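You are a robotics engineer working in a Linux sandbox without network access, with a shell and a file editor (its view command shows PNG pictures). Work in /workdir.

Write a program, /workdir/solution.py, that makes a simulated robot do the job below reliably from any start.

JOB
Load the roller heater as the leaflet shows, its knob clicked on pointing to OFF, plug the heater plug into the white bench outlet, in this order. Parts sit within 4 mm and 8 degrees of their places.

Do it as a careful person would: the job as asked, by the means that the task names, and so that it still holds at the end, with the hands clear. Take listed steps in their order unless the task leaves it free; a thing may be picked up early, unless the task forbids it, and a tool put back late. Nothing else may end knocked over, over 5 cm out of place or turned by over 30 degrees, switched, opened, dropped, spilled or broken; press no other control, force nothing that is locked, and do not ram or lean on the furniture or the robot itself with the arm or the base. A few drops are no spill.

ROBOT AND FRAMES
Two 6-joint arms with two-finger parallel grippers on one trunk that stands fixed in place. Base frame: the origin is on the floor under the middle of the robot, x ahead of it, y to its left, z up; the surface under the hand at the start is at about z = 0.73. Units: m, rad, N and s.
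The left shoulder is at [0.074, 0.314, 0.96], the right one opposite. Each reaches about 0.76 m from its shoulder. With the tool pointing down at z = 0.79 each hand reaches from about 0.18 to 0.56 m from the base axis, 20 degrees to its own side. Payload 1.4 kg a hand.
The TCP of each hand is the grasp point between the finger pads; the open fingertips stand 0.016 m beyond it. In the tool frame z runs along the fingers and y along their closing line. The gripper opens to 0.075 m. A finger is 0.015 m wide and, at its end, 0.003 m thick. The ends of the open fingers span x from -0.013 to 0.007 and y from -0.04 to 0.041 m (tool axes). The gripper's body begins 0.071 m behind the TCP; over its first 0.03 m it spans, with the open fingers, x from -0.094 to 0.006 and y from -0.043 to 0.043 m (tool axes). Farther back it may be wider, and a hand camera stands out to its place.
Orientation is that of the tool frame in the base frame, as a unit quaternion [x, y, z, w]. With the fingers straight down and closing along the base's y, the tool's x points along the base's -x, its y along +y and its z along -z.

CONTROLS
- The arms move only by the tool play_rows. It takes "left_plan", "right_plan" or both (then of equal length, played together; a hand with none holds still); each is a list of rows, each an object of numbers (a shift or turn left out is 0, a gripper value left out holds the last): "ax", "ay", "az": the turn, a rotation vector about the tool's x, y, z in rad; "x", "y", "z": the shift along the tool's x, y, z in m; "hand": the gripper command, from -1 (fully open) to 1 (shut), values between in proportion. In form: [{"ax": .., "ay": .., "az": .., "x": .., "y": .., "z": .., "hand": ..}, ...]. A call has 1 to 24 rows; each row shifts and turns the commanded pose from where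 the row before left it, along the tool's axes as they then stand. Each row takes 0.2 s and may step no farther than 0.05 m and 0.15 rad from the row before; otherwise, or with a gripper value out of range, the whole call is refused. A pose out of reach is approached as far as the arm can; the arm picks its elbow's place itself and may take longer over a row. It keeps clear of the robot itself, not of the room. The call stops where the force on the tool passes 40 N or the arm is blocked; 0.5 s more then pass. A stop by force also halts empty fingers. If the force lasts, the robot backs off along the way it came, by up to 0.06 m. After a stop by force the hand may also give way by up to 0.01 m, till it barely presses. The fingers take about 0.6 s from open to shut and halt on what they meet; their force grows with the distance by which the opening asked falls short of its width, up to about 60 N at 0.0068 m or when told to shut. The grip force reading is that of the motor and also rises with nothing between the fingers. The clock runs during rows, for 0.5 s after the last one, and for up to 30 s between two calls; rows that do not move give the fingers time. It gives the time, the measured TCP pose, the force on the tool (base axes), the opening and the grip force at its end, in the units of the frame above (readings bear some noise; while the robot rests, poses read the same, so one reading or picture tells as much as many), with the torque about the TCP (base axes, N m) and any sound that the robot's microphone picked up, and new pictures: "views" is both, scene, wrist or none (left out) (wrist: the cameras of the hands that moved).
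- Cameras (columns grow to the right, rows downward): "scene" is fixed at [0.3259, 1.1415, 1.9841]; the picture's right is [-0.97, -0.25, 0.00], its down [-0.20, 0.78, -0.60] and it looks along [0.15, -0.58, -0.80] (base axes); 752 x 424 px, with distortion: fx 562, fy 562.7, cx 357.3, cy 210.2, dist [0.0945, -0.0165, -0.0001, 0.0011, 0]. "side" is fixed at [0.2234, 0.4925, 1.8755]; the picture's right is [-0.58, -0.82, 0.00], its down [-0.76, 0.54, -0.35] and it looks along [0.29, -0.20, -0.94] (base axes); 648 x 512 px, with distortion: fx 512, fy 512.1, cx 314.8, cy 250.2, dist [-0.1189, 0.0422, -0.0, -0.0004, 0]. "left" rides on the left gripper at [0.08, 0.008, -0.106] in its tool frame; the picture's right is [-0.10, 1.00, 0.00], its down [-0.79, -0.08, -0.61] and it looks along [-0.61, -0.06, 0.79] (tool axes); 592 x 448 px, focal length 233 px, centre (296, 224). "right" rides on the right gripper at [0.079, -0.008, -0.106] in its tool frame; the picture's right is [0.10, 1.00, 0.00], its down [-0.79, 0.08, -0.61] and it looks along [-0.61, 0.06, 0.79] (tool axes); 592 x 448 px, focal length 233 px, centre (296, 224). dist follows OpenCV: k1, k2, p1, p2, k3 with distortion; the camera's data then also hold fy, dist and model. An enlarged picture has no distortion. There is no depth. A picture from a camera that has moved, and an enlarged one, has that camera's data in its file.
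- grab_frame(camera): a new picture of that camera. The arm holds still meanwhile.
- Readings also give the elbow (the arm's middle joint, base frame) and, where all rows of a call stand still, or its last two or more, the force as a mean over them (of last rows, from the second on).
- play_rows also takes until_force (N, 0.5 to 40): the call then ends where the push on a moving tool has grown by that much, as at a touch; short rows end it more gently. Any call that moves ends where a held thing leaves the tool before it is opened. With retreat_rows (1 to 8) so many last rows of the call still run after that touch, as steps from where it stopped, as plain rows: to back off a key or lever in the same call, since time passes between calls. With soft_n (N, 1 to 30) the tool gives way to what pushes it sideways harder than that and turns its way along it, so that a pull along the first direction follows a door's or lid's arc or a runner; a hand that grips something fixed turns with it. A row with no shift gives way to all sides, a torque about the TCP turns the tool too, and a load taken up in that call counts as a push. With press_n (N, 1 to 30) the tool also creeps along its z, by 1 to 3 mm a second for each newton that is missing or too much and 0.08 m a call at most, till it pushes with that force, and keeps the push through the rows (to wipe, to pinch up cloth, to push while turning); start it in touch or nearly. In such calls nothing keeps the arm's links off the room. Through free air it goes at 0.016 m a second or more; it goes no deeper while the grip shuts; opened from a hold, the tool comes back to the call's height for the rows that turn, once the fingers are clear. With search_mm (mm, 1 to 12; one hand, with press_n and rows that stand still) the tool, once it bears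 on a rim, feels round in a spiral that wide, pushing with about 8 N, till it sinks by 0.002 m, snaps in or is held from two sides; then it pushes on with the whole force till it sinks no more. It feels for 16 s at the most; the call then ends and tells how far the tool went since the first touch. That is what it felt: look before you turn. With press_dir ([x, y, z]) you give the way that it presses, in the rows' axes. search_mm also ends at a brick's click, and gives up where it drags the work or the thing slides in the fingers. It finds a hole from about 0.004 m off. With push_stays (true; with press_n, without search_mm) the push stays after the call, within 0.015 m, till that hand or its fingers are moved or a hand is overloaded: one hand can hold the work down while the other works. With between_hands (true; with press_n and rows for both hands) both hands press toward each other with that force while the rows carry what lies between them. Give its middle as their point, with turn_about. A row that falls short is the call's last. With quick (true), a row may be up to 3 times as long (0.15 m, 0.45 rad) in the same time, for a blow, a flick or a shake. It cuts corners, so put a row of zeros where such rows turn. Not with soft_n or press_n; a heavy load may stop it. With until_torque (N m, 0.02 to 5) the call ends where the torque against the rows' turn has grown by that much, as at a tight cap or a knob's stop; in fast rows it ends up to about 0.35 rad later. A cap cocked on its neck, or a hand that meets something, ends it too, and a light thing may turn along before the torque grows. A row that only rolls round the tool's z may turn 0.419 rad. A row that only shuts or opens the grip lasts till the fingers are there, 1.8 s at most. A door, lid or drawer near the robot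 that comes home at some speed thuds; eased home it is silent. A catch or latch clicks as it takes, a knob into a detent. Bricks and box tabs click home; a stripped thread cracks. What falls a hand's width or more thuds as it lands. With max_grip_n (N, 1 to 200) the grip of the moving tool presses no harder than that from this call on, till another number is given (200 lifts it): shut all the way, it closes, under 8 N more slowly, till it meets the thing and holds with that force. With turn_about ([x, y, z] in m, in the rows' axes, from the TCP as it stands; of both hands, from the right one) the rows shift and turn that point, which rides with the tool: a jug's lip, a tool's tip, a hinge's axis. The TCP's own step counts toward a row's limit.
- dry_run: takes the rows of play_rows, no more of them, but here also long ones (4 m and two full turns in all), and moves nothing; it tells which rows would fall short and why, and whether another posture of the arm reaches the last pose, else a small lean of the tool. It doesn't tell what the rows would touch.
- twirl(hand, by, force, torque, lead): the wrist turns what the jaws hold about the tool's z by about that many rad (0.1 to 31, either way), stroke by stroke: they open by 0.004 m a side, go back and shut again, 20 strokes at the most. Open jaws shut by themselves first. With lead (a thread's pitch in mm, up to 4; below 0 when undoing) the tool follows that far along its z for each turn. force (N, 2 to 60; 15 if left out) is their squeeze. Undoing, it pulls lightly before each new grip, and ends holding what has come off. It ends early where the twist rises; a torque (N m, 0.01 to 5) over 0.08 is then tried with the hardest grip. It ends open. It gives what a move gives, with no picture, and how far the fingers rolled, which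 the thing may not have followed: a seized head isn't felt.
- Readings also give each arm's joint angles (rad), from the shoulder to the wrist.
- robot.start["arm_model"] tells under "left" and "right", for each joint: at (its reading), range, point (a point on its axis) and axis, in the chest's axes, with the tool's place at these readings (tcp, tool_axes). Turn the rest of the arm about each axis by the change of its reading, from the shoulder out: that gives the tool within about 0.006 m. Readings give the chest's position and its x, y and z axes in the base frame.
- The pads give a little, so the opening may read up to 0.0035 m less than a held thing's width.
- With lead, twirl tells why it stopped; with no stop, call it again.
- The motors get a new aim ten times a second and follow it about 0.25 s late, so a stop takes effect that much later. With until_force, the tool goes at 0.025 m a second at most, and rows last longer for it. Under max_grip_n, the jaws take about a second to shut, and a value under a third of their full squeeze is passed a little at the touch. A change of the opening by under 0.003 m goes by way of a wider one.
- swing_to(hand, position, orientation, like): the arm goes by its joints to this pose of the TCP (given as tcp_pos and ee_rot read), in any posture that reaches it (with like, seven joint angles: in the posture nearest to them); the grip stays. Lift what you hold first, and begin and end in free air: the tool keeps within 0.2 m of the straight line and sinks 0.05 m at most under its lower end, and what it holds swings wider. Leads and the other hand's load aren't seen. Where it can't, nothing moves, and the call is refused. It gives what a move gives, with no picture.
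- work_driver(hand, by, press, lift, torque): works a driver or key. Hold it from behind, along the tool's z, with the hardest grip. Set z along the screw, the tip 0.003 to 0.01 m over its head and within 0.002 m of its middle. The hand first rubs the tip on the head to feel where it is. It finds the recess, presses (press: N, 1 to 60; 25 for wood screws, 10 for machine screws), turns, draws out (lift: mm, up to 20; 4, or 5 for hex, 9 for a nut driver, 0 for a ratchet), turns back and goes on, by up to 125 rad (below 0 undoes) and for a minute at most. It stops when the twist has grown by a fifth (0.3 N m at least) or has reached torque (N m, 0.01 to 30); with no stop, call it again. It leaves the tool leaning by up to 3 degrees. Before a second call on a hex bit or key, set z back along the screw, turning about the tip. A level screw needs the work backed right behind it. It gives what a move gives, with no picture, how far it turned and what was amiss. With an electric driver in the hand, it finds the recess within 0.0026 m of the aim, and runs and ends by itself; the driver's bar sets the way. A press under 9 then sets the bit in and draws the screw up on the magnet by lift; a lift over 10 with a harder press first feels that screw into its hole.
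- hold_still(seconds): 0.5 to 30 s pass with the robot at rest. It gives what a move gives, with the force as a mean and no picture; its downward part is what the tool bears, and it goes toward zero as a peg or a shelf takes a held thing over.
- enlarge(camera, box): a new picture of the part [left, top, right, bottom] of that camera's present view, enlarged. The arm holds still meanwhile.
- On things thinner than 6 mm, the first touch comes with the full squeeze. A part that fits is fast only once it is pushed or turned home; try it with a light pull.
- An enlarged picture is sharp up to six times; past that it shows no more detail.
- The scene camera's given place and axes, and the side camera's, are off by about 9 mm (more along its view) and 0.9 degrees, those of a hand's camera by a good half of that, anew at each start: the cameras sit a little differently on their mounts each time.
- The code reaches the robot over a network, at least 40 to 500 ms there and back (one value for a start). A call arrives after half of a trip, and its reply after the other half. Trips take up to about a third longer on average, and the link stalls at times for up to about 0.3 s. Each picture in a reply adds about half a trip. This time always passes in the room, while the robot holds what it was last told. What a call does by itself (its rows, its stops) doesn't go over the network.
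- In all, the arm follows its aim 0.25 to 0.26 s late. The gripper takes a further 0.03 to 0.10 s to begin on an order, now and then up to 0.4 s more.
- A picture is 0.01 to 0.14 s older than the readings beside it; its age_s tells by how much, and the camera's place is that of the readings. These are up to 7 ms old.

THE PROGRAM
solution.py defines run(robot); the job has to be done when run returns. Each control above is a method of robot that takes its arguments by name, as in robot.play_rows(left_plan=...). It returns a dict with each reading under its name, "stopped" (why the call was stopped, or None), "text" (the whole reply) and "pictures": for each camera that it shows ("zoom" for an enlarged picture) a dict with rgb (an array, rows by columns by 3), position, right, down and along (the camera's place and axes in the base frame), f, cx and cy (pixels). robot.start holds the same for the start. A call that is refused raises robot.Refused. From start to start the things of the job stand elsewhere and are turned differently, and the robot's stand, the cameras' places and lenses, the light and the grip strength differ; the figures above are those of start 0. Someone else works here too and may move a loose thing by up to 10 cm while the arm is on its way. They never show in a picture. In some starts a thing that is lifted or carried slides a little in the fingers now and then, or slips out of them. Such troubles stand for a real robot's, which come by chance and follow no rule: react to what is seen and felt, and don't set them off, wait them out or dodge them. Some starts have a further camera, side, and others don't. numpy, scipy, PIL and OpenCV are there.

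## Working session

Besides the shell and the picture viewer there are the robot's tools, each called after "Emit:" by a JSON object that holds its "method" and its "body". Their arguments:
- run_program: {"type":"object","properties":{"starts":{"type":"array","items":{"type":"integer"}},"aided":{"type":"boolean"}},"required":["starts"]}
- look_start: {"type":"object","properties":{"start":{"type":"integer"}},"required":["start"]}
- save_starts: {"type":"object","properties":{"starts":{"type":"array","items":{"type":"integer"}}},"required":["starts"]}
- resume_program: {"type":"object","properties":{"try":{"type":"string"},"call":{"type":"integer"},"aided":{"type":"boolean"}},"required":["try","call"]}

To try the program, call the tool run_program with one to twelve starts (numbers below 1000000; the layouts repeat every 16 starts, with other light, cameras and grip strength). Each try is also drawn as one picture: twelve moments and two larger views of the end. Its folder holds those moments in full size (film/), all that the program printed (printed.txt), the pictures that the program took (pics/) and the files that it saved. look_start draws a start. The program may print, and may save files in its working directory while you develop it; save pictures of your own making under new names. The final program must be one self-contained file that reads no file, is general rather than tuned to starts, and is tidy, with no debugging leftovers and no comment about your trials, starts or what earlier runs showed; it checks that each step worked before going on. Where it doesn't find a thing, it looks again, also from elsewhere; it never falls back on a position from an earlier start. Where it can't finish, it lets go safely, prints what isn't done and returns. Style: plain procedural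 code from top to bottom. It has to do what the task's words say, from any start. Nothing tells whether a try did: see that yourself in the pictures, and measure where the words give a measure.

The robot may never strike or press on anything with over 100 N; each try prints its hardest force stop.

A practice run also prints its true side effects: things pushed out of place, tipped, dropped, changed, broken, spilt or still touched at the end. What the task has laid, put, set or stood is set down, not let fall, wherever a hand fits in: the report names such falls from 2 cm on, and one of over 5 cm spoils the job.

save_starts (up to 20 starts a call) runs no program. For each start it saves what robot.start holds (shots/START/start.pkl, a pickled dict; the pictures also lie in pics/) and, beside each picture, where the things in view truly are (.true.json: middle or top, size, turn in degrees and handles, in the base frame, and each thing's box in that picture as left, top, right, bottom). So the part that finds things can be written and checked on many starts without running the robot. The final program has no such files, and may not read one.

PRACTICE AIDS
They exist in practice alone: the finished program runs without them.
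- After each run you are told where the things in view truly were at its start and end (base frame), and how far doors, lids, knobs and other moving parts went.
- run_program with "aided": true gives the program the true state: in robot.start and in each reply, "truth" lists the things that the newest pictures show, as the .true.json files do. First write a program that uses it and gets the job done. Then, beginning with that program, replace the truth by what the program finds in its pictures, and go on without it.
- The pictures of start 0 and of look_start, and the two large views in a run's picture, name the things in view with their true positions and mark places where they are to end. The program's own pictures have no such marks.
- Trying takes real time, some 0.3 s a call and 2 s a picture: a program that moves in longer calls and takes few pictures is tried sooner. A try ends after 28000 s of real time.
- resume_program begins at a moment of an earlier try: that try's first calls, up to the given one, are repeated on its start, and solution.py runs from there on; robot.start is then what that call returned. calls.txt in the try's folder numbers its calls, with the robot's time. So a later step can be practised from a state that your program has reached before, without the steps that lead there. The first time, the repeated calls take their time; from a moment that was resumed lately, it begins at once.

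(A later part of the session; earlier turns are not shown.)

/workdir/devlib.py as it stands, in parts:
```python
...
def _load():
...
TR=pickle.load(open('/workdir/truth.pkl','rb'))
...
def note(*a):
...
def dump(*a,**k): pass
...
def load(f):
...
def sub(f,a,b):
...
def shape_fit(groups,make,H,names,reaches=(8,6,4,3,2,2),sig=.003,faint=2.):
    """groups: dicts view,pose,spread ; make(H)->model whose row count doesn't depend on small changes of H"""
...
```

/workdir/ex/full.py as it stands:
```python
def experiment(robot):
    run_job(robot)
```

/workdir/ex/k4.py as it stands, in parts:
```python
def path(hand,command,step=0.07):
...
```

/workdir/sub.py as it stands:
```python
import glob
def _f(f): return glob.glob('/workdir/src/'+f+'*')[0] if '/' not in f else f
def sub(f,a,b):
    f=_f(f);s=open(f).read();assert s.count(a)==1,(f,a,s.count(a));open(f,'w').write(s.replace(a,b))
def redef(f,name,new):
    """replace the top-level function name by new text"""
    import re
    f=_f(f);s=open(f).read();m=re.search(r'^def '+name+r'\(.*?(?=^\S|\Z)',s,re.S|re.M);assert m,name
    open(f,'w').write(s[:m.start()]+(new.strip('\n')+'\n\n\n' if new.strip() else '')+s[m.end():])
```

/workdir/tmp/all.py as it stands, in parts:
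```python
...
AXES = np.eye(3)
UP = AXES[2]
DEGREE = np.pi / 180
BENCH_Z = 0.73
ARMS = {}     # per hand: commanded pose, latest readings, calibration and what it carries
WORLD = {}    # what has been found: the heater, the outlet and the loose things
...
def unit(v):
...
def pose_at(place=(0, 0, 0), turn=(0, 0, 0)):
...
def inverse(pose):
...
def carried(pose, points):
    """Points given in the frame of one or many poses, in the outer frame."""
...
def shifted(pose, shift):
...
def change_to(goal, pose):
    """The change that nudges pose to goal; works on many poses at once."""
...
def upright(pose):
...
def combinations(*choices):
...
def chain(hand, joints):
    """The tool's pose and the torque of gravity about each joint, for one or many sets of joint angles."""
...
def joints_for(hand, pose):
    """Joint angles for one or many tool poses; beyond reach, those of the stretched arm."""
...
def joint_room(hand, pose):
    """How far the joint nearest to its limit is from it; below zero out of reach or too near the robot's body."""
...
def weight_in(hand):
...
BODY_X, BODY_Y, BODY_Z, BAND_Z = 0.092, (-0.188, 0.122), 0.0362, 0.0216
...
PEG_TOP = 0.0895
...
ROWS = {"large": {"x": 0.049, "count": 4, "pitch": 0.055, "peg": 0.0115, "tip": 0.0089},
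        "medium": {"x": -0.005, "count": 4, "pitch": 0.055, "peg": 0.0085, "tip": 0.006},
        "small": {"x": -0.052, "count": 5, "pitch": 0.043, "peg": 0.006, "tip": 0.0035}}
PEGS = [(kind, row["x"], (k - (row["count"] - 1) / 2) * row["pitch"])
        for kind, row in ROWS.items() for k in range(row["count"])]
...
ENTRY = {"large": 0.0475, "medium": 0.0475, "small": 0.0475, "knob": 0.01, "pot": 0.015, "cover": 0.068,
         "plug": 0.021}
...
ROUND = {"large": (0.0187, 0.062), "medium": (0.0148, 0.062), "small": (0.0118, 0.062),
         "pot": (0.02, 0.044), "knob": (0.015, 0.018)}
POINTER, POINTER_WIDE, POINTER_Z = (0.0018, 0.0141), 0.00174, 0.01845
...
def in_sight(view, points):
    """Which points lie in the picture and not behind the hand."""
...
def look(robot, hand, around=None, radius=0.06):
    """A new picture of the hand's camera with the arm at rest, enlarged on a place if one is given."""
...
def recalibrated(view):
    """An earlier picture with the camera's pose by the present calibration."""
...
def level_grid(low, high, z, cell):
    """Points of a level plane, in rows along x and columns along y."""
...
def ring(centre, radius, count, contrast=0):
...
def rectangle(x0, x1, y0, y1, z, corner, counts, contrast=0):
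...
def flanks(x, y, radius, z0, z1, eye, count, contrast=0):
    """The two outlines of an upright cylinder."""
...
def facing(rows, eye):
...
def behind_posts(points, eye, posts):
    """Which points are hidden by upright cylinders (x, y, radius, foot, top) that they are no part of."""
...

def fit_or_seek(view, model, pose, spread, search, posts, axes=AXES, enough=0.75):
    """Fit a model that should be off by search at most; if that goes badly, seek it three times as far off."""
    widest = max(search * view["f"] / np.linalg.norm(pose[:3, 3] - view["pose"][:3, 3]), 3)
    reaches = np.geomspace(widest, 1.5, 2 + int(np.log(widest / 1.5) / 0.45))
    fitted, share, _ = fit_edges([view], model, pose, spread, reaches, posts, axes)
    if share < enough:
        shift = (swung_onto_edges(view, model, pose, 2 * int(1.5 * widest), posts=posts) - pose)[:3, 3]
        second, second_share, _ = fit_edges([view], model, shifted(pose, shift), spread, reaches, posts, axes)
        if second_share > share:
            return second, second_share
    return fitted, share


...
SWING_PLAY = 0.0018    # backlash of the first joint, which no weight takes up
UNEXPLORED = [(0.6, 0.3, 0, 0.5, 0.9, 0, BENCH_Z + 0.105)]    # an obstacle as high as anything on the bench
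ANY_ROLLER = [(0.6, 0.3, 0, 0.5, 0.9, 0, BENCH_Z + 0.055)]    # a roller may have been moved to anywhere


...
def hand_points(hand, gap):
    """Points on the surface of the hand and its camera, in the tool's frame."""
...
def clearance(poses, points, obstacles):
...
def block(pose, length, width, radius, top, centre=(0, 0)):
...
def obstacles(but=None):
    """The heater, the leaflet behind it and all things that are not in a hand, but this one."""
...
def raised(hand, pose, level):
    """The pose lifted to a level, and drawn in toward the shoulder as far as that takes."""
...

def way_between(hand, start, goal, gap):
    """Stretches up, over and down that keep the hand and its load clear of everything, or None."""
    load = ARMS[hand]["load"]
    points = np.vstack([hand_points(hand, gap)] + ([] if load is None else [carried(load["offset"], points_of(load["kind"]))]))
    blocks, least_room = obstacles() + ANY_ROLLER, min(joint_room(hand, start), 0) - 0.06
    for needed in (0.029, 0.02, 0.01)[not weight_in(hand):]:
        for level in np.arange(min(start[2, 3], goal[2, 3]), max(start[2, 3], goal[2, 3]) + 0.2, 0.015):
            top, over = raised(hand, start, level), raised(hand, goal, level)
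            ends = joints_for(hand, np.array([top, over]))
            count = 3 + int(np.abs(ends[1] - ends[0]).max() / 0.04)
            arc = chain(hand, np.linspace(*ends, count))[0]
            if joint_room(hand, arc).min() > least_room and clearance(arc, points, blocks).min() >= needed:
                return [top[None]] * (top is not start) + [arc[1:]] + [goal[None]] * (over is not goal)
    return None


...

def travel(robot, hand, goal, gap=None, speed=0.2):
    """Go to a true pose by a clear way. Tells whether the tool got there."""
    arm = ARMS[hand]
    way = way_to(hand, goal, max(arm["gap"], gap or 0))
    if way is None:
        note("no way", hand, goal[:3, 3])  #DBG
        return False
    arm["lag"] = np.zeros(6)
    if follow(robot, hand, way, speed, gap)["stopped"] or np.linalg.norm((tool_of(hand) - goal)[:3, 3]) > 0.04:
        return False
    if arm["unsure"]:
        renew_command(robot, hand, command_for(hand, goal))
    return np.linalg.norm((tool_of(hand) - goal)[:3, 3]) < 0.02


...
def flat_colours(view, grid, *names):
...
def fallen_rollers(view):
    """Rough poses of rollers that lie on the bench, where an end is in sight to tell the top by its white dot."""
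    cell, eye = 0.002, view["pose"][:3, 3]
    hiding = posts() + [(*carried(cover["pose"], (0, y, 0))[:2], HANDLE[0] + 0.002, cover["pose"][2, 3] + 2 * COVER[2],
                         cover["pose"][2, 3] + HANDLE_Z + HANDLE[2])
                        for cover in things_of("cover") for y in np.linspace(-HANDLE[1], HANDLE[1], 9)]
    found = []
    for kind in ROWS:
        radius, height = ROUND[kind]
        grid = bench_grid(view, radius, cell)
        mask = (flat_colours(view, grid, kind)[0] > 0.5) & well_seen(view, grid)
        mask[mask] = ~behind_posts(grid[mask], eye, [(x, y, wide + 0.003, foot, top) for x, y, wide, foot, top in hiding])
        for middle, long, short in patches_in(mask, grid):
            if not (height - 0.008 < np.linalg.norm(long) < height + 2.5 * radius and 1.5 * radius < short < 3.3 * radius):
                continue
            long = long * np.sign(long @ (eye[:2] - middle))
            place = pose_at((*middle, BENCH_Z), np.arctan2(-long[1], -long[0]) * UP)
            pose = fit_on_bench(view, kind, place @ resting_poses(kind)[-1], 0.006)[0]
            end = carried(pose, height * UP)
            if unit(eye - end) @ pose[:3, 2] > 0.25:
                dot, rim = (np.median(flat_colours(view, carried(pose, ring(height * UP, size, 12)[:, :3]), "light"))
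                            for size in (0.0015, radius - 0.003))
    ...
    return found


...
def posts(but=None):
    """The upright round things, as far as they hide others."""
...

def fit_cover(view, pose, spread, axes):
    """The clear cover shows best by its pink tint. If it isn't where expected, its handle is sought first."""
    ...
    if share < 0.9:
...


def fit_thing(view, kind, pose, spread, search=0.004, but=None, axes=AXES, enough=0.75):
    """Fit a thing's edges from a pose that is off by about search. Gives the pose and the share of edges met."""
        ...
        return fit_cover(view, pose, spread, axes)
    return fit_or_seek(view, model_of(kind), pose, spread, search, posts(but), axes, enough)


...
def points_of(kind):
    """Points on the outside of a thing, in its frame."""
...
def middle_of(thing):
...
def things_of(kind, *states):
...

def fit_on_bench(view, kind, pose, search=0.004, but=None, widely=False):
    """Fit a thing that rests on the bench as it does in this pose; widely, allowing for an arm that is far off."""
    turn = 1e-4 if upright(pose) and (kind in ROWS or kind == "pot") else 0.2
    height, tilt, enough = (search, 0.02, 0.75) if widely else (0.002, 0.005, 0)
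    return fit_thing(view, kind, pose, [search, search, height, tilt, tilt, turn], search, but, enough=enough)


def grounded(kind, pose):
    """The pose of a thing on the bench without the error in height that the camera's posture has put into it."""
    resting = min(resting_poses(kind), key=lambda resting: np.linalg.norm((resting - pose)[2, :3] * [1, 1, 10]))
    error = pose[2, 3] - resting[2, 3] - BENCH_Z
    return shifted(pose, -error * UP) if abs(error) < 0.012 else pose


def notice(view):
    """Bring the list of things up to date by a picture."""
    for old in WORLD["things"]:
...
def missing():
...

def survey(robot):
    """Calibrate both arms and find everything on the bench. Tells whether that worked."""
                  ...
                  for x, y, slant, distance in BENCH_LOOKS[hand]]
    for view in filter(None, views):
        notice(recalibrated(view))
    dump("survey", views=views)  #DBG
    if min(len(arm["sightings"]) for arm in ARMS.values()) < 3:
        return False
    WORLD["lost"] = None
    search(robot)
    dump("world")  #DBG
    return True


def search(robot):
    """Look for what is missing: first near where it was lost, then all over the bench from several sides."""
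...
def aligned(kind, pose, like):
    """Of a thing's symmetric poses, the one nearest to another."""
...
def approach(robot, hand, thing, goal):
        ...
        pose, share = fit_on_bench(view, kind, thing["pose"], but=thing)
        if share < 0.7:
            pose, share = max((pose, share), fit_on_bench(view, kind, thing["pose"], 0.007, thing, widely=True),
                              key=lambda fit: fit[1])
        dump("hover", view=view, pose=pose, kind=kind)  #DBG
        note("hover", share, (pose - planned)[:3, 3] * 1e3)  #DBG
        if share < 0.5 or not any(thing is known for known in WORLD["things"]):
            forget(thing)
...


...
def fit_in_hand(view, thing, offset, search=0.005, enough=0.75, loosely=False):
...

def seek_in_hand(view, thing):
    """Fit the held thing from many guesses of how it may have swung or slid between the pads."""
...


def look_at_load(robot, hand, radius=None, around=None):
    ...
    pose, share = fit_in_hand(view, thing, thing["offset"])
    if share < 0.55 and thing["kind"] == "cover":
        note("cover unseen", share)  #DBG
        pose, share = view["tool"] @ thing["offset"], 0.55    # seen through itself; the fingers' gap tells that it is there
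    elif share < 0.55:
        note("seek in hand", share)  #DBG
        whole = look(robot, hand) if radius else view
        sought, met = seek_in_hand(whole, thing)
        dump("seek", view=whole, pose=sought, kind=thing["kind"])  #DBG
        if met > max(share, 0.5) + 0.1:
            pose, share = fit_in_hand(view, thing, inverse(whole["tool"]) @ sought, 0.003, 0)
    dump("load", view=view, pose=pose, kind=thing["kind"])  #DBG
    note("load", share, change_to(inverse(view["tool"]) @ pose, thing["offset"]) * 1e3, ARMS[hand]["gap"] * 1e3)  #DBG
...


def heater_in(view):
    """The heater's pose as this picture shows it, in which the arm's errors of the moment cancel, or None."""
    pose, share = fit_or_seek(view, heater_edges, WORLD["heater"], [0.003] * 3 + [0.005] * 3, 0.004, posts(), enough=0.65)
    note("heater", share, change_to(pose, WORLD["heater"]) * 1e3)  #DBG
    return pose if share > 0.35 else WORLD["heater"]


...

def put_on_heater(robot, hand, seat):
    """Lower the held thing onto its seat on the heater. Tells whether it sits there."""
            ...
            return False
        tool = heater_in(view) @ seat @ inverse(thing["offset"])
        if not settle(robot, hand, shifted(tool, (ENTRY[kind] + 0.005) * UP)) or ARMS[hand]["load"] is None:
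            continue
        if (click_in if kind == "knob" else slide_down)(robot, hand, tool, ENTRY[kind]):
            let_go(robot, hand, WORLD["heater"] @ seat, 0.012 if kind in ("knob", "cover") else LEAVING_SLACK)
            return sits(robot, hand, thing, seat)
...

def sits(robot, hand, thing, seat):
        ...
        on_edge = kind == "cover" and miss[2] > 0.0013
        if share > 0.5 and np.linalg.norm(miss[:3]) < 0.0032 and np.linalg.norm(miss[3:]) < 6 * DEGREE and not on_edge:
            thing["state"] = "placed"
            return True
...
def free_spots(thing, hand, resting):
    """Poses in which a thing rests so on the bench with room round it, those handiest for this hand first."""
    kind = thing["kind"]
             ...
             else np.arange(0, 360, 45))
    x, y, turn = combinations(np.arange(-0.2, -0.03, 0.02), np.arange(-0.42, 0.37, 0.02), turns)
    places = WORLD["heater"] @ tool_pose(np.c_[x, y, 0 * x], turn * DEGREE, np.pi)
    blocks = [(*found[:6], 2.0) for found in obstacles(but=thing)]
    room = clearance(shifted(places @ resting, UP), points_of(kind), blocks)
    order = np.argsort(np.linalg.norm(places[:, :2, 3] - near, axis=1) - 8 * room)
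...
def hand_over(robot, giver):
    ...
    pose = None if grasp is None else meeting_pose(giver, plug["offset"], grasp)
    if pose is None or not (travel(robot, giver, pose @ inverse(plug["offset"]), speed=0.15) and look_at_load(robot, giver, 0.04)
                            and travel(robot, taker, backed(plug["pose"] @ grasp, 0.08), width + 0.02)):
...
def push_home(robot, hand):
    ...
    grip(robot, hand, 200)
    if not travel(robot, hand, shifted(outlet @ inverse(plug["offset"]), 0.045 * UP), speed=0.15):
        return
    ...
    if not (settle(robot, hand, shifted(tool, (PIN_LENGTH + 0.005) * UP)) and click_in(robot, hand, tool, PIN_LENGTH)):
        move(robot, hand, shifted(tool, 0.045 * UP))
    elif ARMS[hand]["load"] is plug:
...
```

View /workdir/m.png

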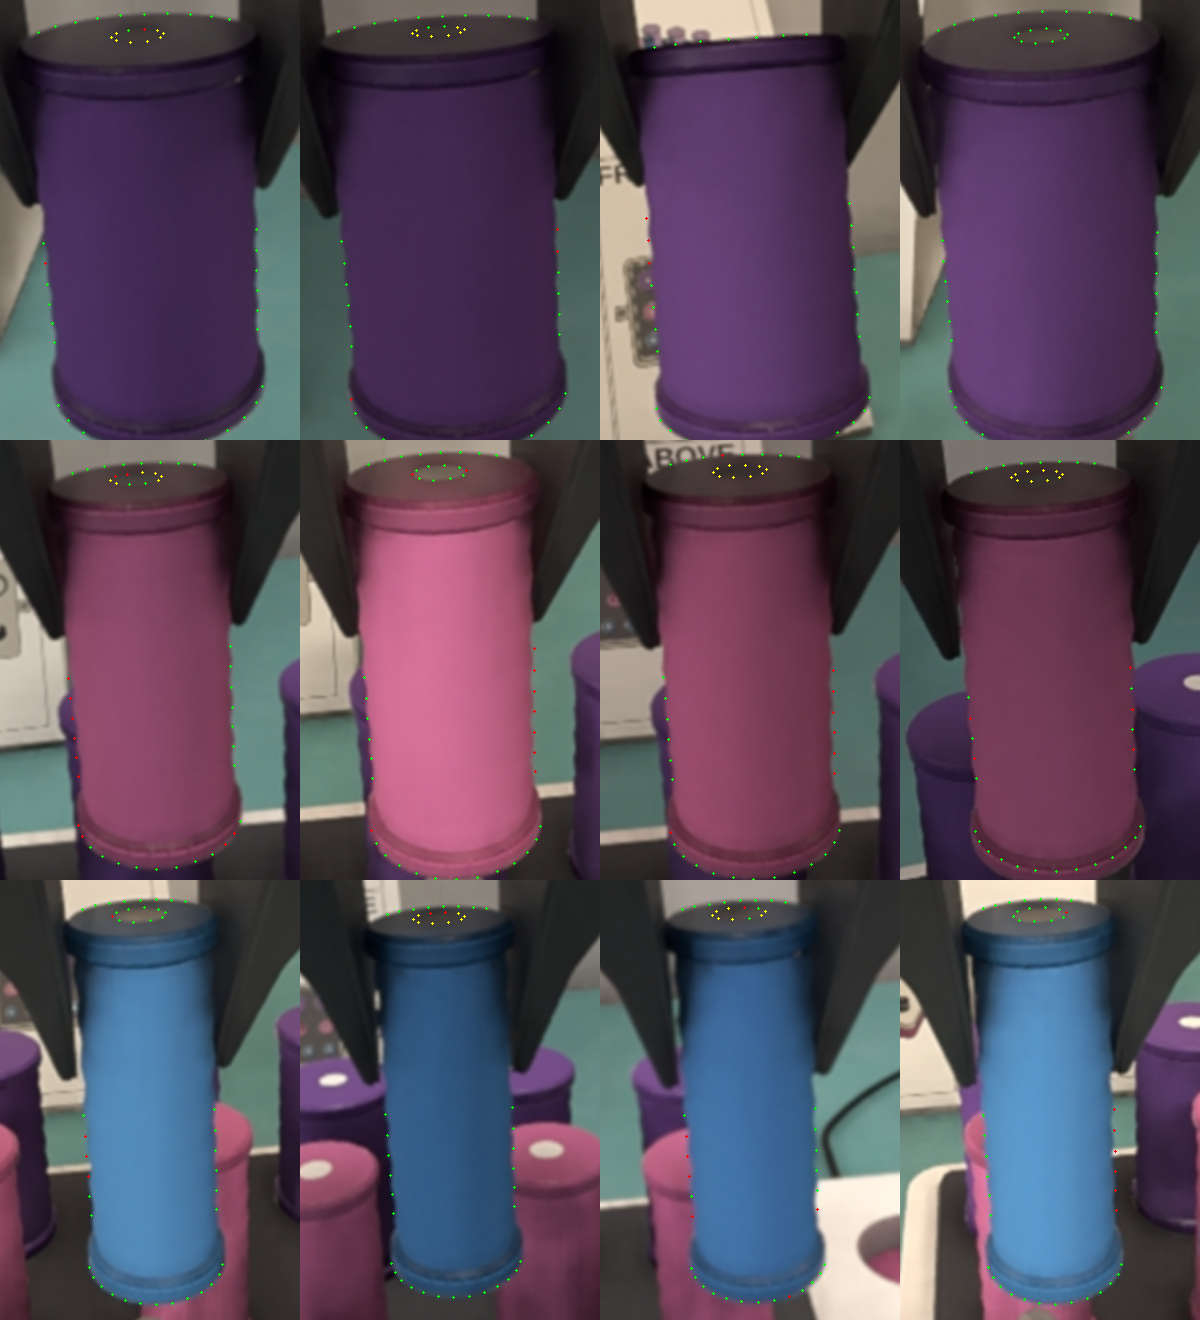

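```bash
cd /workdir && sed -n 37,80p devlib.py
```

```text
def shape_fit(groups,make,H,names,reaches=(8,6,4,3,2,2),sig=.003,faint=2.):
    """groups: dicts view,pose,spread ; make(H)->model whose row count doesn't depend on small changes of H"""
    H=dict(H)
    for g in groups: g.setdefault('start',g['pose'])
    for reach in reaches:
        M=make(H);Ms=[make({**H,k:H[k]+1e-6}) for k in names];As=np.eye(len(names))/sig**2;bs=np.zeros(len(names))
        for g in groups:
            v=g['view'];pose,g['share'],A=fit_edges([v],M,g['pose'],g['spread'],(reach,),g.get('posts',()),faint=faint);g['pose']=pose
            if g['share']<.15: continue
            eye=carried(inverse(pose),v['pose'][:3,3]);E=M(eye);rows,u,n=edges_in(v,M,pose,g.get('posts',()))
            keys={tuple(r):i for i,r in enumerate(E)};idx=[keys[tuple(r)] for r in rows]
            off,st=nearest_edges(v,u,n,rows[:,9],reach);X=carried(pose,rows[:,:3])
            G=np.stack([((project(v,X+1e-5*e)-u)*n).sum(1)/1e-5 for e in np.eye(3)],1)
            Js=[]
            for m in Ms:
                E2=m(eye);Js.append((G*((E2[idx,:3]-rows[:,:3])@pose[:3,:3].T)).sum(1)/1e-6 if len(E2)==len(E) else np.zeros(len(rows)))
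            Js=np.stack(Js,1);Js[np.abs(Js)>5e4]=0;J=np.hstack([G,np.cross(X-pose[:3,3],G),Js]);s=max(.5,reach/3)
            w=np.clip((st-faint)/(3*faint),0,1)/(1+(off/s)**2)**2/(2*s)**2
            A=J.T@(J*w[:,None]);b=J.T@(w*off);P=np.diag(1/np.array(g['spread'])**2);A[:6,:6]+=P;b[:6]-=P@change_to(pose,g['start'])
            K=np.linalg.solve(A[:6,:6],A[:6,6:]);As+=A[6:,6:]-A[6:,:6]@K;bs+=b[6:]-K.T@b[:6]
        for k,x in zip(names,np.linalg.solve(As,bs)): H[k]+=x
    print(np.round([g['share'] for g in groups],2),{k:round(float(H[k])*1e3,2) for k in names})
    return H
def closeups(name):
    for s in (2,9,12,15):
        d=load(f'runs/009_start{s}/d*close.pkl')
        for v in d['close'][name]:
            if v: yield s,v
def crop(im,v,c,r,scale):
    u=project(v,c)*scale;h=int(r*v['f']/np.linalg.norm(c-v['pose'][:3,3])*scale);im=np.pad(im,((h,h),(h,h),(0,0)));x,y=np.clip(u.astype(int),0,np.array(im.shape[1::-1])-2*h)
    return cv2.resize(im[y:y+2*h,x:x+2*h],(300,300),interpolation=cv2.INTER_AREA)[::-1,::-1]
def layout(s):
    begin(start_of(s));WORLD.update(pickle.load(open('/workdir/tmp/lay.pkl','rb'))[s])
```

```bash
cd /workdir && cat > t71.py <<'EOF'
exec(open('devlib.py').read())
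VERB=False
import io,contextlib
def make(H):
    def m(eye):
        top,foot=ring([0,0,H['zt']],H['rt'],28),ring([0,0,H['zf']],H['rf'],28)
        rows=[top[facing(top,eye)==(eye[2]<.062)],foot[facing(foot,eye)==(eye[2]>0)]]
        for k,(a,b) in enumerate(((.008,.02),(.02,.032),(.032,.044),(.044,.054))): rows.append(flanks(0,0,H['b%d'%k],a,b,eye,4))
        rows.append(flanks(0,0,H['rim'],.001,.003,eye,2));rows.append(flanks(0,0,H['rim'],.059,.061,eye,2))
        if eye[2]>.072: rows.append(ring([0,0,.062],.004,10,-1))
        return np.vstack(rows)
    return m
rng=np.random.default_rng(1)
for tag in('hover','load','sits'):
  G={k:[] for k in ROWS}
  fs=sorted(glob.glob('runs/03[58]_start*/*_%s.pkl'%tag));rng.shuffle(fs)
  for f in fs:
    if all(len(g)>=30 for g in G.values()): break
    d=load(f);kind=d['kind'];v=d['view']
    if kind not in ROWS or len(G[kind])>=30 or not upright(d['pose']): continue
    th=min(things_of(kind),key=lambda t:np.linalg.norm((t['pose']-d['pose'])[:3,3]),default=None)
    G[kind].append(dict(view=v,pose=d['pose'],posts=posts(th),spread={'hover':[.007]*3+[.01,.01,1e-4],'load':[.004]*3+[.04,.04,1e-4],'sits':[.002]*3+[.01,.01,1e-4]}[tag]))
  for kind,g in G.items():
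    r=ROUND[kind][0];H=dict(zt=.0613,zf=.0003,rt=r-.0001,rf=r-.0001,rim=r,**{'b%d'%k:r-.0012 for k in range(4)})
    print(tag,kind,r,end=' ')
    b=io.StringIO()
    with contextlib.redirect_stdout(b): H=shape_fit(g,make,H,['rt','rf','b0','b1','b2','b3','rim'],(4,3,3,2,2,1.5),sig=.0005)
    print(np.percentile([x['share'] for x in g],(10,50)).round(2),{k:round((H[k]-r)*1e3,2) for k in H if k[0]!='z'})
EOF
python t71.py
```

```text
hover large 0.0187 [0.91 1.  ] {'rt': np.float64(-0.45), 'rf': np.float64(0.05), 'rim': np.float64(0.02), 'b0': np.float64(-1.16), 'b1': np.float64(-1.18), 'b2': np.float64(-1.26), 'b3': np.float64(-1.21)}
hover medium 0.0148 [0.93 0.97] {'rt': np.float64(-0.35), 'rf': np.float64(0.0), 'rim': np.float64(-0.0), 'b0': np.float64(-1.19), 'b1': np.float64(-1.17), 'b2': np.float64(-1.22), 'b3': np.float64(-1.2)}
hover small 0.0118 [0.97 1.  ] {'rt': np.float64(-0.43), 'rf': np.float64(0.17), 'rim': np.float64(0.03), 'b0': np.float64(-1.15), 'b1': np.float64(-1.14), 'b2': np.float64(-1.23), 'b3': np.float64(-1.19)}
load large 0.0187 [0.77 0.88] {'rt': np.float64(-0.12), 'rf': np.float64(-0.15), 'rim': np.float64(-0.06), 'b0': np.float64(-1.32), 'b1': np.float64(-1.25), 'b2': np.float64(-1.45), 'b3': np.float64(-1.2)}
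load medium 0.0148 [0.72 0.78] {'rt': np.float64(-0.09), 'rf': np.float64(0.02), 'rim': np.float64(-0.01), 'b0': np.float64(-1.33), 'b1': np.float64(-1.25), 'b2': np.float64(-1.49), 'b3': np.float64(-1.26)}
load small 0.0118 [0.71 0.79] {'rt': np.float64(-0.06), 'rf': np.float64(0.05), 'rim': np.float64(0.09), 'b0': np.float64(-1.24), 'b1': np.float64(-1.24), 'b2': np.float64(-1.38), 'b3': np.float64(-1.2)}
sits large 0.0187 [0.75 0.87] {'rt': np.float64(-0.3), 'rf': np.float64(0.19), 'rim': np.float64(0.13), 'b0': np.float64(-1.04), 'b1': np.float64(-1.03), 'b2': np.float64(-1.17), 'b3': np.float64(-1.08)}
sits medium 0.0148 [0.82 0.87] {'rt': np.float64(-0.09), 'rf': np.float64(0.09), 'rim': np.float64(0.07), 'b0': np.float64(-1.11), 'b1': np.float64(-1.05), 'b2': np.float64(-1.15), 'b3': np.float64(-1.11)}
sits small 0.0118 [0.9  0.94] {'rt': np.float64(-0.15), 'rf': np.float64(0.01), 'rim': np.float64(0.13), 'b0': np.float64(-1.13), 'b1': np.float64(-1.04), 'b2': np.float64(-1.17), 'b3': np.float64(-1.1)}
```

```bash
cd /workdir && cat > tmp/e2.py <<'EOF'
import sys; sys.path.insert(0,'/workdir')
from sub import *
redef('25','round_edges','''
def round_edges(kind, eye):
    radius, height = ROUND[kind]
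    top, foot = ring([0, 0, height - 0.0007], radius - 0.0001, 28), ring([0, 0, 0.0003], radius - 0.0001, 28)
    rows = [top[facing(top, eye) == (eye[2] < height)], foot[facing(foot, eye) == (eye[2] > 0)]]
    if kind in ROWS:
        rows += [flanks(0, 0, radius - 0.00122, 0.008, height - 0.008, eye, 12)]
        rows += [flanks(0, 0, radius, z + 0.001, z + 0.003, eye, 2) for z in (0, height - 0.004)]
        if eye[2] > height + 0.35 * np.hypot(eye[0], eye[1]):
            rows.append(ring([0, 0, height], 0.004, 10, -1))
    else:
        rows.append(flanks(0, 0, radius, 0.002, height - 0.002, eye, 8))
        if eye[2] > height + 0.01:
            rows.append(ring([0, 0, height], 0.0166, 32, -1) if kind == "pot" else
                        rectangle(*POINTER, -POINTER_WIDE, POINTER_WIDE, POINTER_Z, 0.0005, (2, 10), -1))
    return np.vstack(rows)
''')
EOF
python tmp/e2.py && cat > t72.py <<'EOF'
exec(open('devlib.py').read())
VERB=False
import collections
res=collections.defaultdict(list)
for r in sorted(glob.glob('runs/03[578]_start*')):
    L=open(r+'/log.txt').read().splitlines()
    for f in sorted(glob.glob(r+'/*_load.pkl')):
        d=load(f);kind=d['kind'];v=d['view']
        if kind not in ROWS: continue
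        th=[a['load'] for a in ARMS.values() if a['load'] is not None]
        if not th: continue
        th=th[0]
        p0,s0=fit_in_hand(v,th,th['offset'])
        pinch=pose_at((0,0,.007))
        fits=[fit_in_hand(v,th,pinch@pose_at(sl*th['offset'][:3,2],sw*AXES[1])@inverse(pinch)@th['offset'],enough=0) for sw in(-.3,-.15,0,.15,.3) for sl in(-.005,0,.005)]
        fits=[fit_in_hand(v,th,inverse(v['tool'])@p,.002,0) for p,s in sorted(fits,key=lambda x:-x[1])[:3]]
        p1,s1=max(fits,key=lambda x:x[1])
        n=int(f.split('/d')[-1][:4]);nxt=[l for l in L if ' lower ' in l and n<int(l.split()[1][1:])<n+9][:2]
        dev=[' '.join(l.split('[')[1].split()[:3]) for l in nxt]
        dx=((p1-p0)[:3,3]*1e3)
        res[kind].append((s0,s1,np.linalg.norm(dx[:2])))
        if s0<0.7 or np.linalg.norm(dx[:2])>4: print(f[5:-9],kind,'%.2f %.2f'%(s0,s1),dx.round(1),dev)
for k,a in res.items(): print(k,len(a),np.percentile(a,(2,10,50,90),axis=0).T.round(2).tolist())
EOF
python t72.py
```

```text
035_start308/d0330 small 0.68 0.89 [-5.2  1.4 -0.6] ['1.91 -0.74 38.7', '2.95 -0.27 5.96']
035_start313/d0261 medium 0.68 0.71 [-4.5  0.6  3. ] ['2.12 -0.94 38.39', '3.86 -0.75 7.5']
035_start318/d0101 medium 0.37 0.79 [-13.3  12.1   2.8] []
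035_start318/d0104 medium 0.41 0.79 [-13.4  12.3   2.9] []
035_start318/d0107 medium 0.40 0.48 [ 0.5  0.2 -4.4] []
035_start318/d0110 medium 0.66 0.89 [  3.7  -0.4 -13.6] []
037_start322/d0189 large 0.57 0.81 [3.9 3.8 1.6] []
037_start322/d0394 small 0.80 0.94 [-5.3  2.7  1.3] ['2.81 -1.08 34.28', '3.18 -1.03 5.53']
037_start327/d0519 small 0.69 0.73 [-2.2  0.2  1.6] []
038_start406/d0139 large 0.49 0.97 [-2.3  1.5  3.3] []
038_start408/d0195 medium 0.59 0.92 [-5.   1.3  1.1] ['3.01 -0.05 39.67', '3.78 0.07 5.66']
038_start411/d0222 medium 0.68 0.97 [-4.8  2.4  1.1] ['1.86 -0.46 36.93', '2.83 -0.94 6.52']
038_start412/d0366 small 0.61 0.65 [ 0.5 -0.9  5.9] ['4.34 1. 39.01', '6.25 1.73 6.82']
038_start413/d0170 large 0.72 0.81 [ 4.1 -1.8  1.2] ['8.87 2.52 50.58']
038_start413/d0178 large 0.59 0.95 [ 4.7 -2.4  0.9] ['9.15 2.28 50.1']
038_start413/d0186 large 0.57 0.97 [ 5.5 -2.6  0.8] ['7.97 2.38 50.1']
038_start413/d0193 large 0.64 0.95 [4.7 6.1 0.5] []
038_start413/d0262 medium 0.64 0.87 [-5.6  1.5  1.2] ['2.96 -0.58 36.2', '3.1 -0.51 1.41']
038_start414/d0101 medium 0.50 0.56 [-10.6   9.3   4.5] []
large 98 [[0.57, 0.87, 0.98, 1.0], [0.81, 0.91, 0.99, 1.0], [0.01, 0.02, 0.06, 0.47]]
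medium 102 [[0.41, 0.78, 0.92, 0.97], [0.62, 0.84, 0.92, 0.97], [0.01, 0.02, 0.11, 1.68]]
small 111 [[0.7, 0.86, 0.97, 1.0], [0.8, 0.89, 0.97, 1.0], [0.01, 0.01, 0.08, 1.14]]
```

```bash
cd /workdir && cat > tmp/e3.py <<'EOF'
import sys; sys.path.insert(0,'/workdir')
from sub import *
sub('42','''def fit_cover(view''','''def peg_posts():
    return [(*carried(WORLD["heater"], (x, y, 0))[:2], ROWS[kind]["peg"] + 0.001, BENCH_Z, BENCH_Z + PEG_TOP)
            for kind, x, y in PEGS]


def fit_cover(view''')
sub('42','search, posts(but), axes, enough)','search, posts(but) + peg_posts(), axes, enough)')
EOF
python tmp/e3.py && cat > t73.py <<'EOF'
exec(open('devlib.py').read())
VERB=False
import collections
def hides_peg(view,kind,goal):
    eye=view["pose"][:3,3]
    toward=unit((eye-goal[:3,3])*[1,1,0]);radius=ROUND[kind][0]
    a,z=combinations(np.linspace(-.6,.6,7),np.linspace(.012,.046,9))
    face=goal[:3,3]+radius*(np.outer(np.cos(a),toward)+np.outer(np.sin(a),np.cross(UP,toward)))+np.outer(z,UP)
    face=face[in_sight(view,face)&~behind_posts(face,eye,peg_posts())]
    front=goal[:3,3]+(radius+.008)*(np.outer(np.cos(a[::9]),toward)+np.outer(np.sin(a[::9]),np.cross(UP,toward)))
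    return len(face),flat_colours(view,face,kind)[0].mean(),flat_colours(view,front,kind)[0].mean()
res=collections.defaultdict(list)
for r in sorted(glob.glob('runs/03[578]_start*')):
    for f in sorted(glob.glob(r+'/*_sits.pkl')):
        d=load(f);kind=d['kind'];v=d['view']
        if kind=='cover': continue
        th=min(things_of(kind),key=lambda t:np.linalg.norm((t['pose']-d['pose'])[:3,3]))
        seat=inverse(WORLD['heater'])@th['pose'];goal=heater_in(v)@seat
        pose,share=fit_thing(v,kind,goal,[0.002,0.002,0.004,0.03,0.03,0.1],0.004,th)
        c=hides_peg(v,kind,goal) if kind in ROWS else (0,1,0)
        miss=change_to(aligned(kind,pose,goal),goal)
        res[kind].append((share,*c,np.linalg.norm(miss[:3])*1e3))
        if share<0.72 or c[1]<.9 or c[2]>.2: print(f[5:-9],kind,'%.2f'%share,np.round(c,2),(miss*1e3).round(1))
for k,a in res.items(): print(k,len(a),np.percentile(a,(0,3,10,50,100),axis=0).T.round(2).tolist())
EOF
python t73.py | tail -40
```

```text
035_start304/d0377 pot 0.68 [0 1 0] [ 0.8 -0.   0.3  1.7 -3.1 -0. ]
035_start308/d0416 pot 0.71 [0 1 0] [ 1.  -0.2  0.5  0.7  4.9 -0. ]
035_start309/d0141 large 0.70 [63.  1.  0.] [-0.9 -0.5  0.4 -2.9  6.5  0. ]
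035_start309/d0388 pot 0.64 [0 1 0] [ 1.  -0.6  0.4 -0.1 -3.8  0. ]
035_start313/d0431 pot 0.70 [0 1 0] [ 1.  -0.2  0.2 -0.7 -3.3  0. ]
035_start318/d0221 medium 0.89 [53.    1.    0.29] [-0.7  0.6  0.9 -1.7 -8.7 -0.1]
035_start319/d0407 pot 0.66 [0 1 0] [ 1.4 -0.3  0.4 -0.2 -5.2  0.1]
038_start403/d0388 pot 0.70 [0 1 0] [ 1.4 -0.4  0.5 -0.5  0.4 -0.1]
038_start404/d0428 pot 0.68 [0 1 0] [ 1.7 -0.   0.4 -1.6  0.2 -0.2]
038_start406/d0424 pot 0.68 [0 1 0] [ 1.6 -0.3  0.2  0.4 -4.5  0.1]
038_start407/d0494 pot 0.67 [0 1 0] [ 0.7 -0.   0.2  0.1  2.8 -0. ]
038_start408/d0436 pot 0.71 [0 1 0] [ 1.1  0.7  0.4 -1.3  1.7  0. ]
038_start411/d0407 pot 0.68 [0 1 0] [ 0.9 -0.4  0.4  0.7  1.6  0. ]
038_start412/d0376 small 0.57 [63.    0.22  0.  ] [-0.4  0.5 -0.2  0.1 -1.5  0. ]
038_start413/d0126 large 0.69 [63.  1.  0.] [-0.4 -0.3  0.4 -2.3  6.2 -0.1]
038_start413/d0447 pot 0.70 [0 1 0] [ 1.8  0.1  0.2  2.4 -2.1 -0.1]
038_start414/d0419 pot 0.71 [0 1 0] [ 1.8  0.3  0.5  0.2 -3.4 -0.2]
large 81 [[0.69, 0.75, 0.8, 0.92, 1.0], [25.0, 37.8, 44.0, 55.0, 63.0], [1.0, 1.0, 1.0, 1.0, 1.0], [0.0, 0.0, 0.0, 0.0, 0.1], [0.3, 0.35, 0.41, 0.87, 1.81]]
medium 79 [[0.77, 0.85, 0.87, 0.93, 0.99], [18.0, 40.34, 46.0, 57.0, 63.0], [1.0, 1.0, 1.0, 1.0, 1.0], [0.0, 0.0, 0.0, 0.0, 0.29], [0.39, 0.56, 0.67, 1.05, 1.86]]
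small 95 [[0.57, 0.83, 0.86, 0.91, 0.97], [63.0, 63.0, 63.0, 63.0, 63.0], [0.22, 1.0, 1.0, 1.0, 1.0], [0.0, 0.0, 0.0, 0.0, 0.0], [0.23, 0.43, 0.65, 1.13, 2.36]]
knob 19 [[0.93, 0.94, 0.95, 0.99, 1.0], [0.0, 0.0, 0.0, 0.0, 0.0], [1.0, 1.0, 1.0, 1.0, 1.0], [0.0, 0.0, 0.0, 0.0, 0.0], [0.74, 0.78, 0.87, 1.4, 2.29]]
pot 19 [[0.64, 0.65, 0.67, 0.7, 0.74], [0.0, 0.0, 0.0, 0.0, 0.0], [1.0, 1.0, 1.0, 1.0, 1.0], [0.0, 0.0, 0.0, 0.0, 0.0], [0.71, 0.73, 0.8, 1.3, 2.03]]
```

```bash
cd /workdir && cat > tmp/e4.py <<'EOF'
import sys; sys.path.insert(0,'/workdir')
from sub import *
# A: low, slow carrying
sub('35','''UNEXPLORED = [(0.6, 0.3, 0, 0.5, 0.9, 0, BENCH_Z + 0.105)]    # an obstacle as high as anything on the bench
ANY_ROLLER = [(0.6, 0.3, 0, 0.5, 0.9, 0, BENCH_Z + 0.055)]    # a roller may have been moved to anywhere
''','''EVERYWHERE = (0.6, 0.3, 0, 0.5, 0.9, 0)    # the ground plan of an obstacle that covers all within reach
UNEXPLORED = [(*EVERYWHERE, BENCH_Z + 0.105)]    # as high as anything on the bench
''')
redef('35','way_between','''
def anything_moved():
    """Someone may have moved a loose thing to anywhere, so the whole bench counts as covered with the tallest."""
    heights = [ROUND[thing["kind"]][1] for thing in WORLD["things"] if thing["kind"] in ROUND and thing["state"] == "loose"]
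    return [(*EVERYWHERE, BENCH_Z + max(heights + [0.015]) - 0.007)]


def kept_low(arcs, clear):
    """From arcs one above the other, the highest of them clear all along: a way that rises only where it has to."""
    needs = len(arcs) - np.cumprod(clear[::-1], 0).sum(0)
    places = np.arange(len(needs))
    return arcs[(needs - np.maximum(np.abs(places[:, None] - places) - 1, 0)).max(1), places]


def way_between(hand, start, goal, gap):
    """Stretches up, over and down that keep the hand and its load clear of everything, or None."""
    load = ARMS[hand]["load"]
    points = np.vstack([hand_points(hand, gap)] + ([] if load is None else [carried(load["offset"], points_of(load["kind"]))]))
    blocks, least_room = obstacles() + anything_moved(), min(joint_room(hand, start), 0) - 0.06
    count = 6 + int(np.abs(joints_for(hand, goal) - joints_for(hand, start)).max() / 0.04)
    for needed in (0.029, 0.02, 0.01)[not weight_in(hand):]:
        arcs, clear = [], []
        for level in np.arange(min(start[2, 3], goal[2, 3]), max(start[2, 3], goal[2, 3]) + 0.2, 0.01):
            ends = joints_for(hand, np.array([raised(hand, start, level), raised(hand, goal, level)]))
            arcs.append(chain(hand, np.linspace(*ends, count))[0])
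            clear.append((joint_room(hand, arcs[-1]) > least_room) & (clearance(arcs[-1], points, blocks) >= needed))
            if clear[-1].all():
                arc = arcs[-1] if load is None else kept_low(np.array(arcs), np.array(clear))
                up, down = (abs((one - two)[2, 3]) > 0.002 for one, two in ((arc[0], start), (arc[-1], goal)))
                return [arc[:1]] * int(up) + [arc[1:]] + [goal[None]] * int(down)
    return None
''')
sub('35','''def travel(robot, hand, goal, gap=None, speed=0.2):
    """Go to a true pose by a clear way. Tells whether the tool got there."""
    arm = ARMS[hand]
''','''def travel(robot, hand, goal, gap=None):
    """Go to a true pose by a clear way, gently with a load. Tells whether the tool got there."""
    arm = ARMS[hand]
    speed = 0.2 if arm["load"] is None else 0.12
''')
sub('80','inverse(plug["offset"]), speed=0.15)','inverse(plug["offset"]))')
sub('80','0.045 * UP), speed=0.15)','0.045 * UP))')
# B: the bench's edge
sub('45','''def survey(robot):''','''def bench_edge(views):
    """Where the green bench ends in front of the heater, along the heater's x."""
    grid = level_grid((-0.4, -0.4), (-BODY_X, 0.4), 0, 0.005)
    green, seen = np.sum([flat_colours(view, carried(WORLD["heater"], grid), "bench", "seen") for view in views], (0, 3))
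    return grid[(green > 0.4 * seen + 20).argmax(), 0, 0]


def survey(robot):''')
sub('45','''    for view in filter(None, views):
        notice(recalibrated(view))
''','''    views = [recalibrated(view) for view in views if view is not None]
    for view in views:
        notice(view)
''')
sub('45','''    WORLD["lost"] = None
    search(robot)
''','''    WORLD.update(lost=None, edge=bench_edge(views))
    note("edge", WORLD["edge"])  #DBG
    search(robot)
''')
sub('70','''np.arange(-0.2, -0.03, 0.02), np.arange(-0.42, 0.37, 0.02), turns)''','''np.arange(WORLD["edge"] + 0.09, -0.03, 0.02), np.arange(-0.42, 0.37, 0.02), turns)''')
sub('70','''    blocks = [(*found[:6], 2.0) for found in obstacles(but=thing)]
''','''    off_the_bench = block(WORLD["heater"], 0.5, 1, 0, 0, (WORLD["edge"] - 0.51, 0))
    blocks = [(*found[:6], 2.0) for found in obstacles(but=thing) + [off_the_bench]]
''')
sub('70','''"""Poses in which a thing rests so on the bench with room round it, those handiest for this hand first."""''',
 '''"""Poses in which a thing rests so, well inside the bench and with room round it; the handiest come first."""''')
# C: fits on the bench
redef('44','fit_on_bench','''
def fit_on_bench(view, kind, pose, search=0.004, but=None, widely=False):
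    """Fit a thing that rests on the bench as it does in this pose; widely, allowing for an arm that is far off.

    From low down a roller's distance is the least sure, so a poor fit is also tried from nearer and farther.
    """
    turn = 1e-4 if upright(pose) and (kind in ROWS or kind == "pot") else 0.2
    height, tilt, enough = (search, 0.02, 0.75) if widely else (0.002, 0.005, 0)
    away, fits = unit((pose - view["pose"])[:3, 3] * [1, 1, 0]), []
    for more in (0, 0.012, -0.012) if kind in ROWS else (0,):
        fits.append(fit_thing(view, kind, shifted(pose, more * away), [search, search, height, tilt, tilt, turn], search,
                              but, enough=enough))
        if fits[0][1] > 0.85:
            break
    return best_fit(fits)
''')
sub('30','''def fit_or_seek(view''','''def best_fit(fits):
    return max(fits, key=lambda fit: fit[1])


def fit_or_seek(view''')
sub('60','''        if share < 0.7:
            pose, share = max((pose, share), fit_on_bench(view, kind, thing["pose"], 0.007, thing, widely=True),
                              key=lambda fit: fit[1])
''','''        if share < 0.7 or kind in ROWS:
            pose, share = best_fit([fit_on_bench(view, kind, thing["pose"], 0.007, thing, widely=True), (pose, share)])
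''')
sub('60','''        if share < 0.5 or not any(thing''','''        if share < (0.6 if kind in ROWS else 0.5) or not any(thing''')
# D: in the hand
redef('60','seek_in_hand','''
def seek_in_hand(view, thing, loosely):
    """Fit the held thing from many guesses of how it may have swung or slid between the pads: a little, or loosely."""
    pinch, axis = pose_at((0, 0, 0.007)), thing["offset"][:3, 2]
    across = unit(np.cross(AXES[1], axis))
    changes = (combinations(np.arange(-3, 4) * 0.25, np.arange(-2, 3) * 0.2, (-0.016, -0.008, 0, 0.008)) if loosely
               else combinations(np.arange(-2, 3) * 0.15, [0], (-0.005, 0, 0.005)))
    guesses = [pinch @ pose_at(turn=swing * AXES[1]) @ pose_at(slide * axis, tilt * across) @ inverse(pinch) @ thing["offset"]
               for swing, tilt, slide in zip(*changes)]
    fits = sorted((fit_in_hand(view, thing, guess, 0.005, 0, loosely) for guess in guesses), key=lambda fit: -fit[1])
    return best_fit(fit_in_hand(view, thing, inverse(view["tool"]) @ pose, 0.0025, 0, loosely) for pose, _ in fits[:6])
''')
sub('60','''    if share < 0.55 and thing["kind"] == "cover":
''','''    if share < 0.9 and thing["kind"] in ROWS:
        note("unsure", share)  #DBG
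        pose, share = best_fit([(pose, share + 0.02), seek_in_hand(view, thing, False)])
    if share < 0.55 and thing["kind"] == "cover":
''')
sub('60','''    elif share < 0.55:
''','''    elif share < (0.72 if thing["kind"] in ROWS else 0.55):
''')
sub('60','seek_in_hand(whole, thing)','seek_in_hand(whole, thing, True)')
sub('60','''            pose, share = fit_in_hand(view, thing, inverse(whole["tool"]) @ sought, 0.003, 0)
''','''            pose, share = best_fit([(pose, share), fit_in_hand(view, thing, inverse(whole["tool"]) @ sought, 0.003, 0)])
''')
sub('60','''def put_on_heater(robot''','''def hides_peg(view, kind, goal):
    """Whether a roller's colour covers the place of its peg, without reaching out in front of its seat."""
    eye, radius = view["pose"][:3, 3], ROUND[kind][0]
    angles, heights = combinations(np.arctan2(*(eye - goal[:3, 3])[1::-1]) + np.linspace(-0.6, 0.6, 7), np.linspace(0.012, 0.046, 9))
    outward = np.c_[np.cos(angles), np.sin(angles), 0 * angles]
    face, front = goal[:3, 3] + radius * outward + np.outer(heights, UP), goal[:3, 3] + (radius + 0.008) * outward
    face = face[in_sight(view, face) & ~behind_posts(face, eye, peg_posts())]
    covered, spilt = (flat_colours(view, points, kind)[0].mean() if len(points) else 0 for points in (face, front))
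    note("peg", len(face), covered, spilt)  #DBG
    return covered > 0.75 and spilt < 0.6


def put_on_heater(robot''')
sub('60','''        tool = heater_in(view) @ seat @ inverse(thing["offset"])
''','''        seen = heater_in(view) @ seat
        tool = seen @ inverse(thing["offset"])
''')
sub('60','''        if (click_in if kind == "knob" else slide_down)(robot, hand, tool, ENTRY[kind]):
''','''        if ((click_in if kind == "knob" else slide_down)(robot, hand, tool, ENTRY[kind])
                and (kind not in ROWS or hides_peg(look(robot, hand), kind, seen))):
''')
sub('60','''        if share > 0.5 and np.linalg.norm(miss[:3]) < 0.0032 and np.linalg.norm(miss[3:]) < 6 * DEGREE and not on_edge:
''','''        if (share > 0.5 and np.linalg.norm(miss[:3]) < 0.0032 and np.linalg.norm(miss[3:]) < 6 * DEGREE and not on_edge
                and (kind not in ROWS or hides_peg(view, kind, goal))):
''')
sub('60','''    return pose if share > 0.35 else WORLD["heater"]''','''    return pose if share > 0.35 else WORLD["heater"]''')
sub('60','''    """The heater's pose as this picture shows it, in which the arm's errors of the moment cancel, or None."""''','''    """The heater's pose as this picture shows it, in which the arm's errors of the moment cancel."""''')
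EOF
python tmp/e4.py && python build.py ex/full.py && cat > t74.py <<'EOF'
exec(open('devlib.py').read())
VERB=False
lay={}
for r in sorted(glob.glob('runs/03[58]_start*')):
    s=int(r.split('start')[1])
    d=load(r+'/d*_survey.pkl');views=[recalibrated(v) for v in d['views'] if v]
    edge=bench_edge(views)
    WORLD['things']=[];t=time.time()
    for v in views: notice(v)
    err=[min(np.linalg.norm(middle_of(th)[:2]-np.array(x['middle'] if 'middle' in x else x['top'])[:2]) for x in TR[s%16])*1e3 for th in WORLD['things'] if th['kind'] in ROUND]
    print(s,s%16,'edge %.3f'%edge,missing(),'err',np.sort(err)[-3:].round(0),'%.1f s'%(time.time()-t))
    d=load(r+'/d*_world.pkl');WORLD['edge']=edge
    lay[s%16]=pickle.loads(pickle.dumps((ARMS,WORLD)))
pickle.dump(lay,open('tmp/lay2.pkl','wb'))
EOF
python t74.py
```

```text
Traceback (most recent call last):
  File "/workdir/t74.py", line 10, in <module>
    err=[min(np.linalg.norm(middle_of(th)[:2]-np.array(x['middle'] if 'middle' in x else x['top'])[:2]) for x in TR[s%16])*1e3 for th in WORLD['things'] if th['kind'] in ROUND]
         ~~~^^^^^^^^^^^^^^^^^^^^^^^^^^^^^^^^^^^^^^^^^^^^^^^^^^^^^^^^^^^^^^^^^^^^^^^^^^^^^^^^^^^^^^^^^^^^^^^^^^^^^^^^^^^^^^
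  File "/workdir/t74.py", line 10, in <genexpr>
    err=[min(np.linalg.norm(middle_of(th)[:2]-np.array(x['middle'] if 'middle' in x else x['top'])[:2]) for x in TR[s%16])*1e3 for th in WORLD['things'] if th['kind'] in ROUND]
                                                                                         ~^^^^^^^
KeyError: 'top'
```

```bash
cd /workdir && python - <<'EOF'
import pickle
TR=pickle.load(open('truth.pkl','rb'));print(TR[0][0]);print([t['name'] for t in TR[0]])
EOF
```

```text
{'name': 'large heated roller', 'centre': [0.477, 0.337, 0.761], 'size': [0.038, 0.036, 0.062], 'yaw': -142.0, 'tilt': 0, 'foot_top_z': [0.73, 0.792]}
['large heated roller', 'large heated roller', 'large heated roller', 'large heated roller', 'medium heated roller', 'medium heated roller', 'medium heated roller', 'medium heated roller', 'small heated roller', 'small heated roller', 'small heated roller', 'small heated roller', 'small heated roller', 'roller pin pot', 'clear roller cover', 'heat knob']
```

```bash
cd /workdir && sed -i "s/x\['middle'\] if 'middle' in x else x\['top'\]/x['centre']/" t74.py && python t74.py
```

```text
304 0 edge -0.255 [] err [35. 36. 46.] 23.3 s
308 4 edge -0.255 [] err [12. 13. 14.] 20.5 s
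309 5 edge -0.255 [] err [31. 32. 32.] 21.1 s
313 9 edge -0.255 [] err [4. 4. 4.] 20.2 s
318 14 edge -0.255 ['medium'] err [7. 7. 8.] 21.6 s
319 15 edge -0.250 [] err [ 9. 10. 12.] 17.9 s
401 1 edge -0.255 [] err [11. 11. 13.] 21.3 s
402 2 edge -0.255 [] err [2. 3. 4.] 19.4 s
403 3 edge -0.250 [] err [ 9. 11. 11.] 17.2 s
404 4 edge -0.255 [] err [12. 13. 14.] 22.3 s
406 6 edge -0.250 [] err [6. 7. 7.] 18.9 s
407 7 edge -0.255 [] err [14. 14. 16.] 21.3 s
408 8 edge -0.255 [] err [14. 15. 16.] 23.2 s
410 10 edge -0.255 [] err [10. 10. 10.] 18.4 s
411 11 edge -0.255 [] err [7. 7. 7.] 22.8 s
412 12 edge -0.255 [] err [7. 8. 8.] 21.1 s
413 13 edge -0.250 [] err [19. 20. 28.] 18.2 s
414 14 edge -0.255 ['medium'] err [6. 7. 7.] 21.9 s
```

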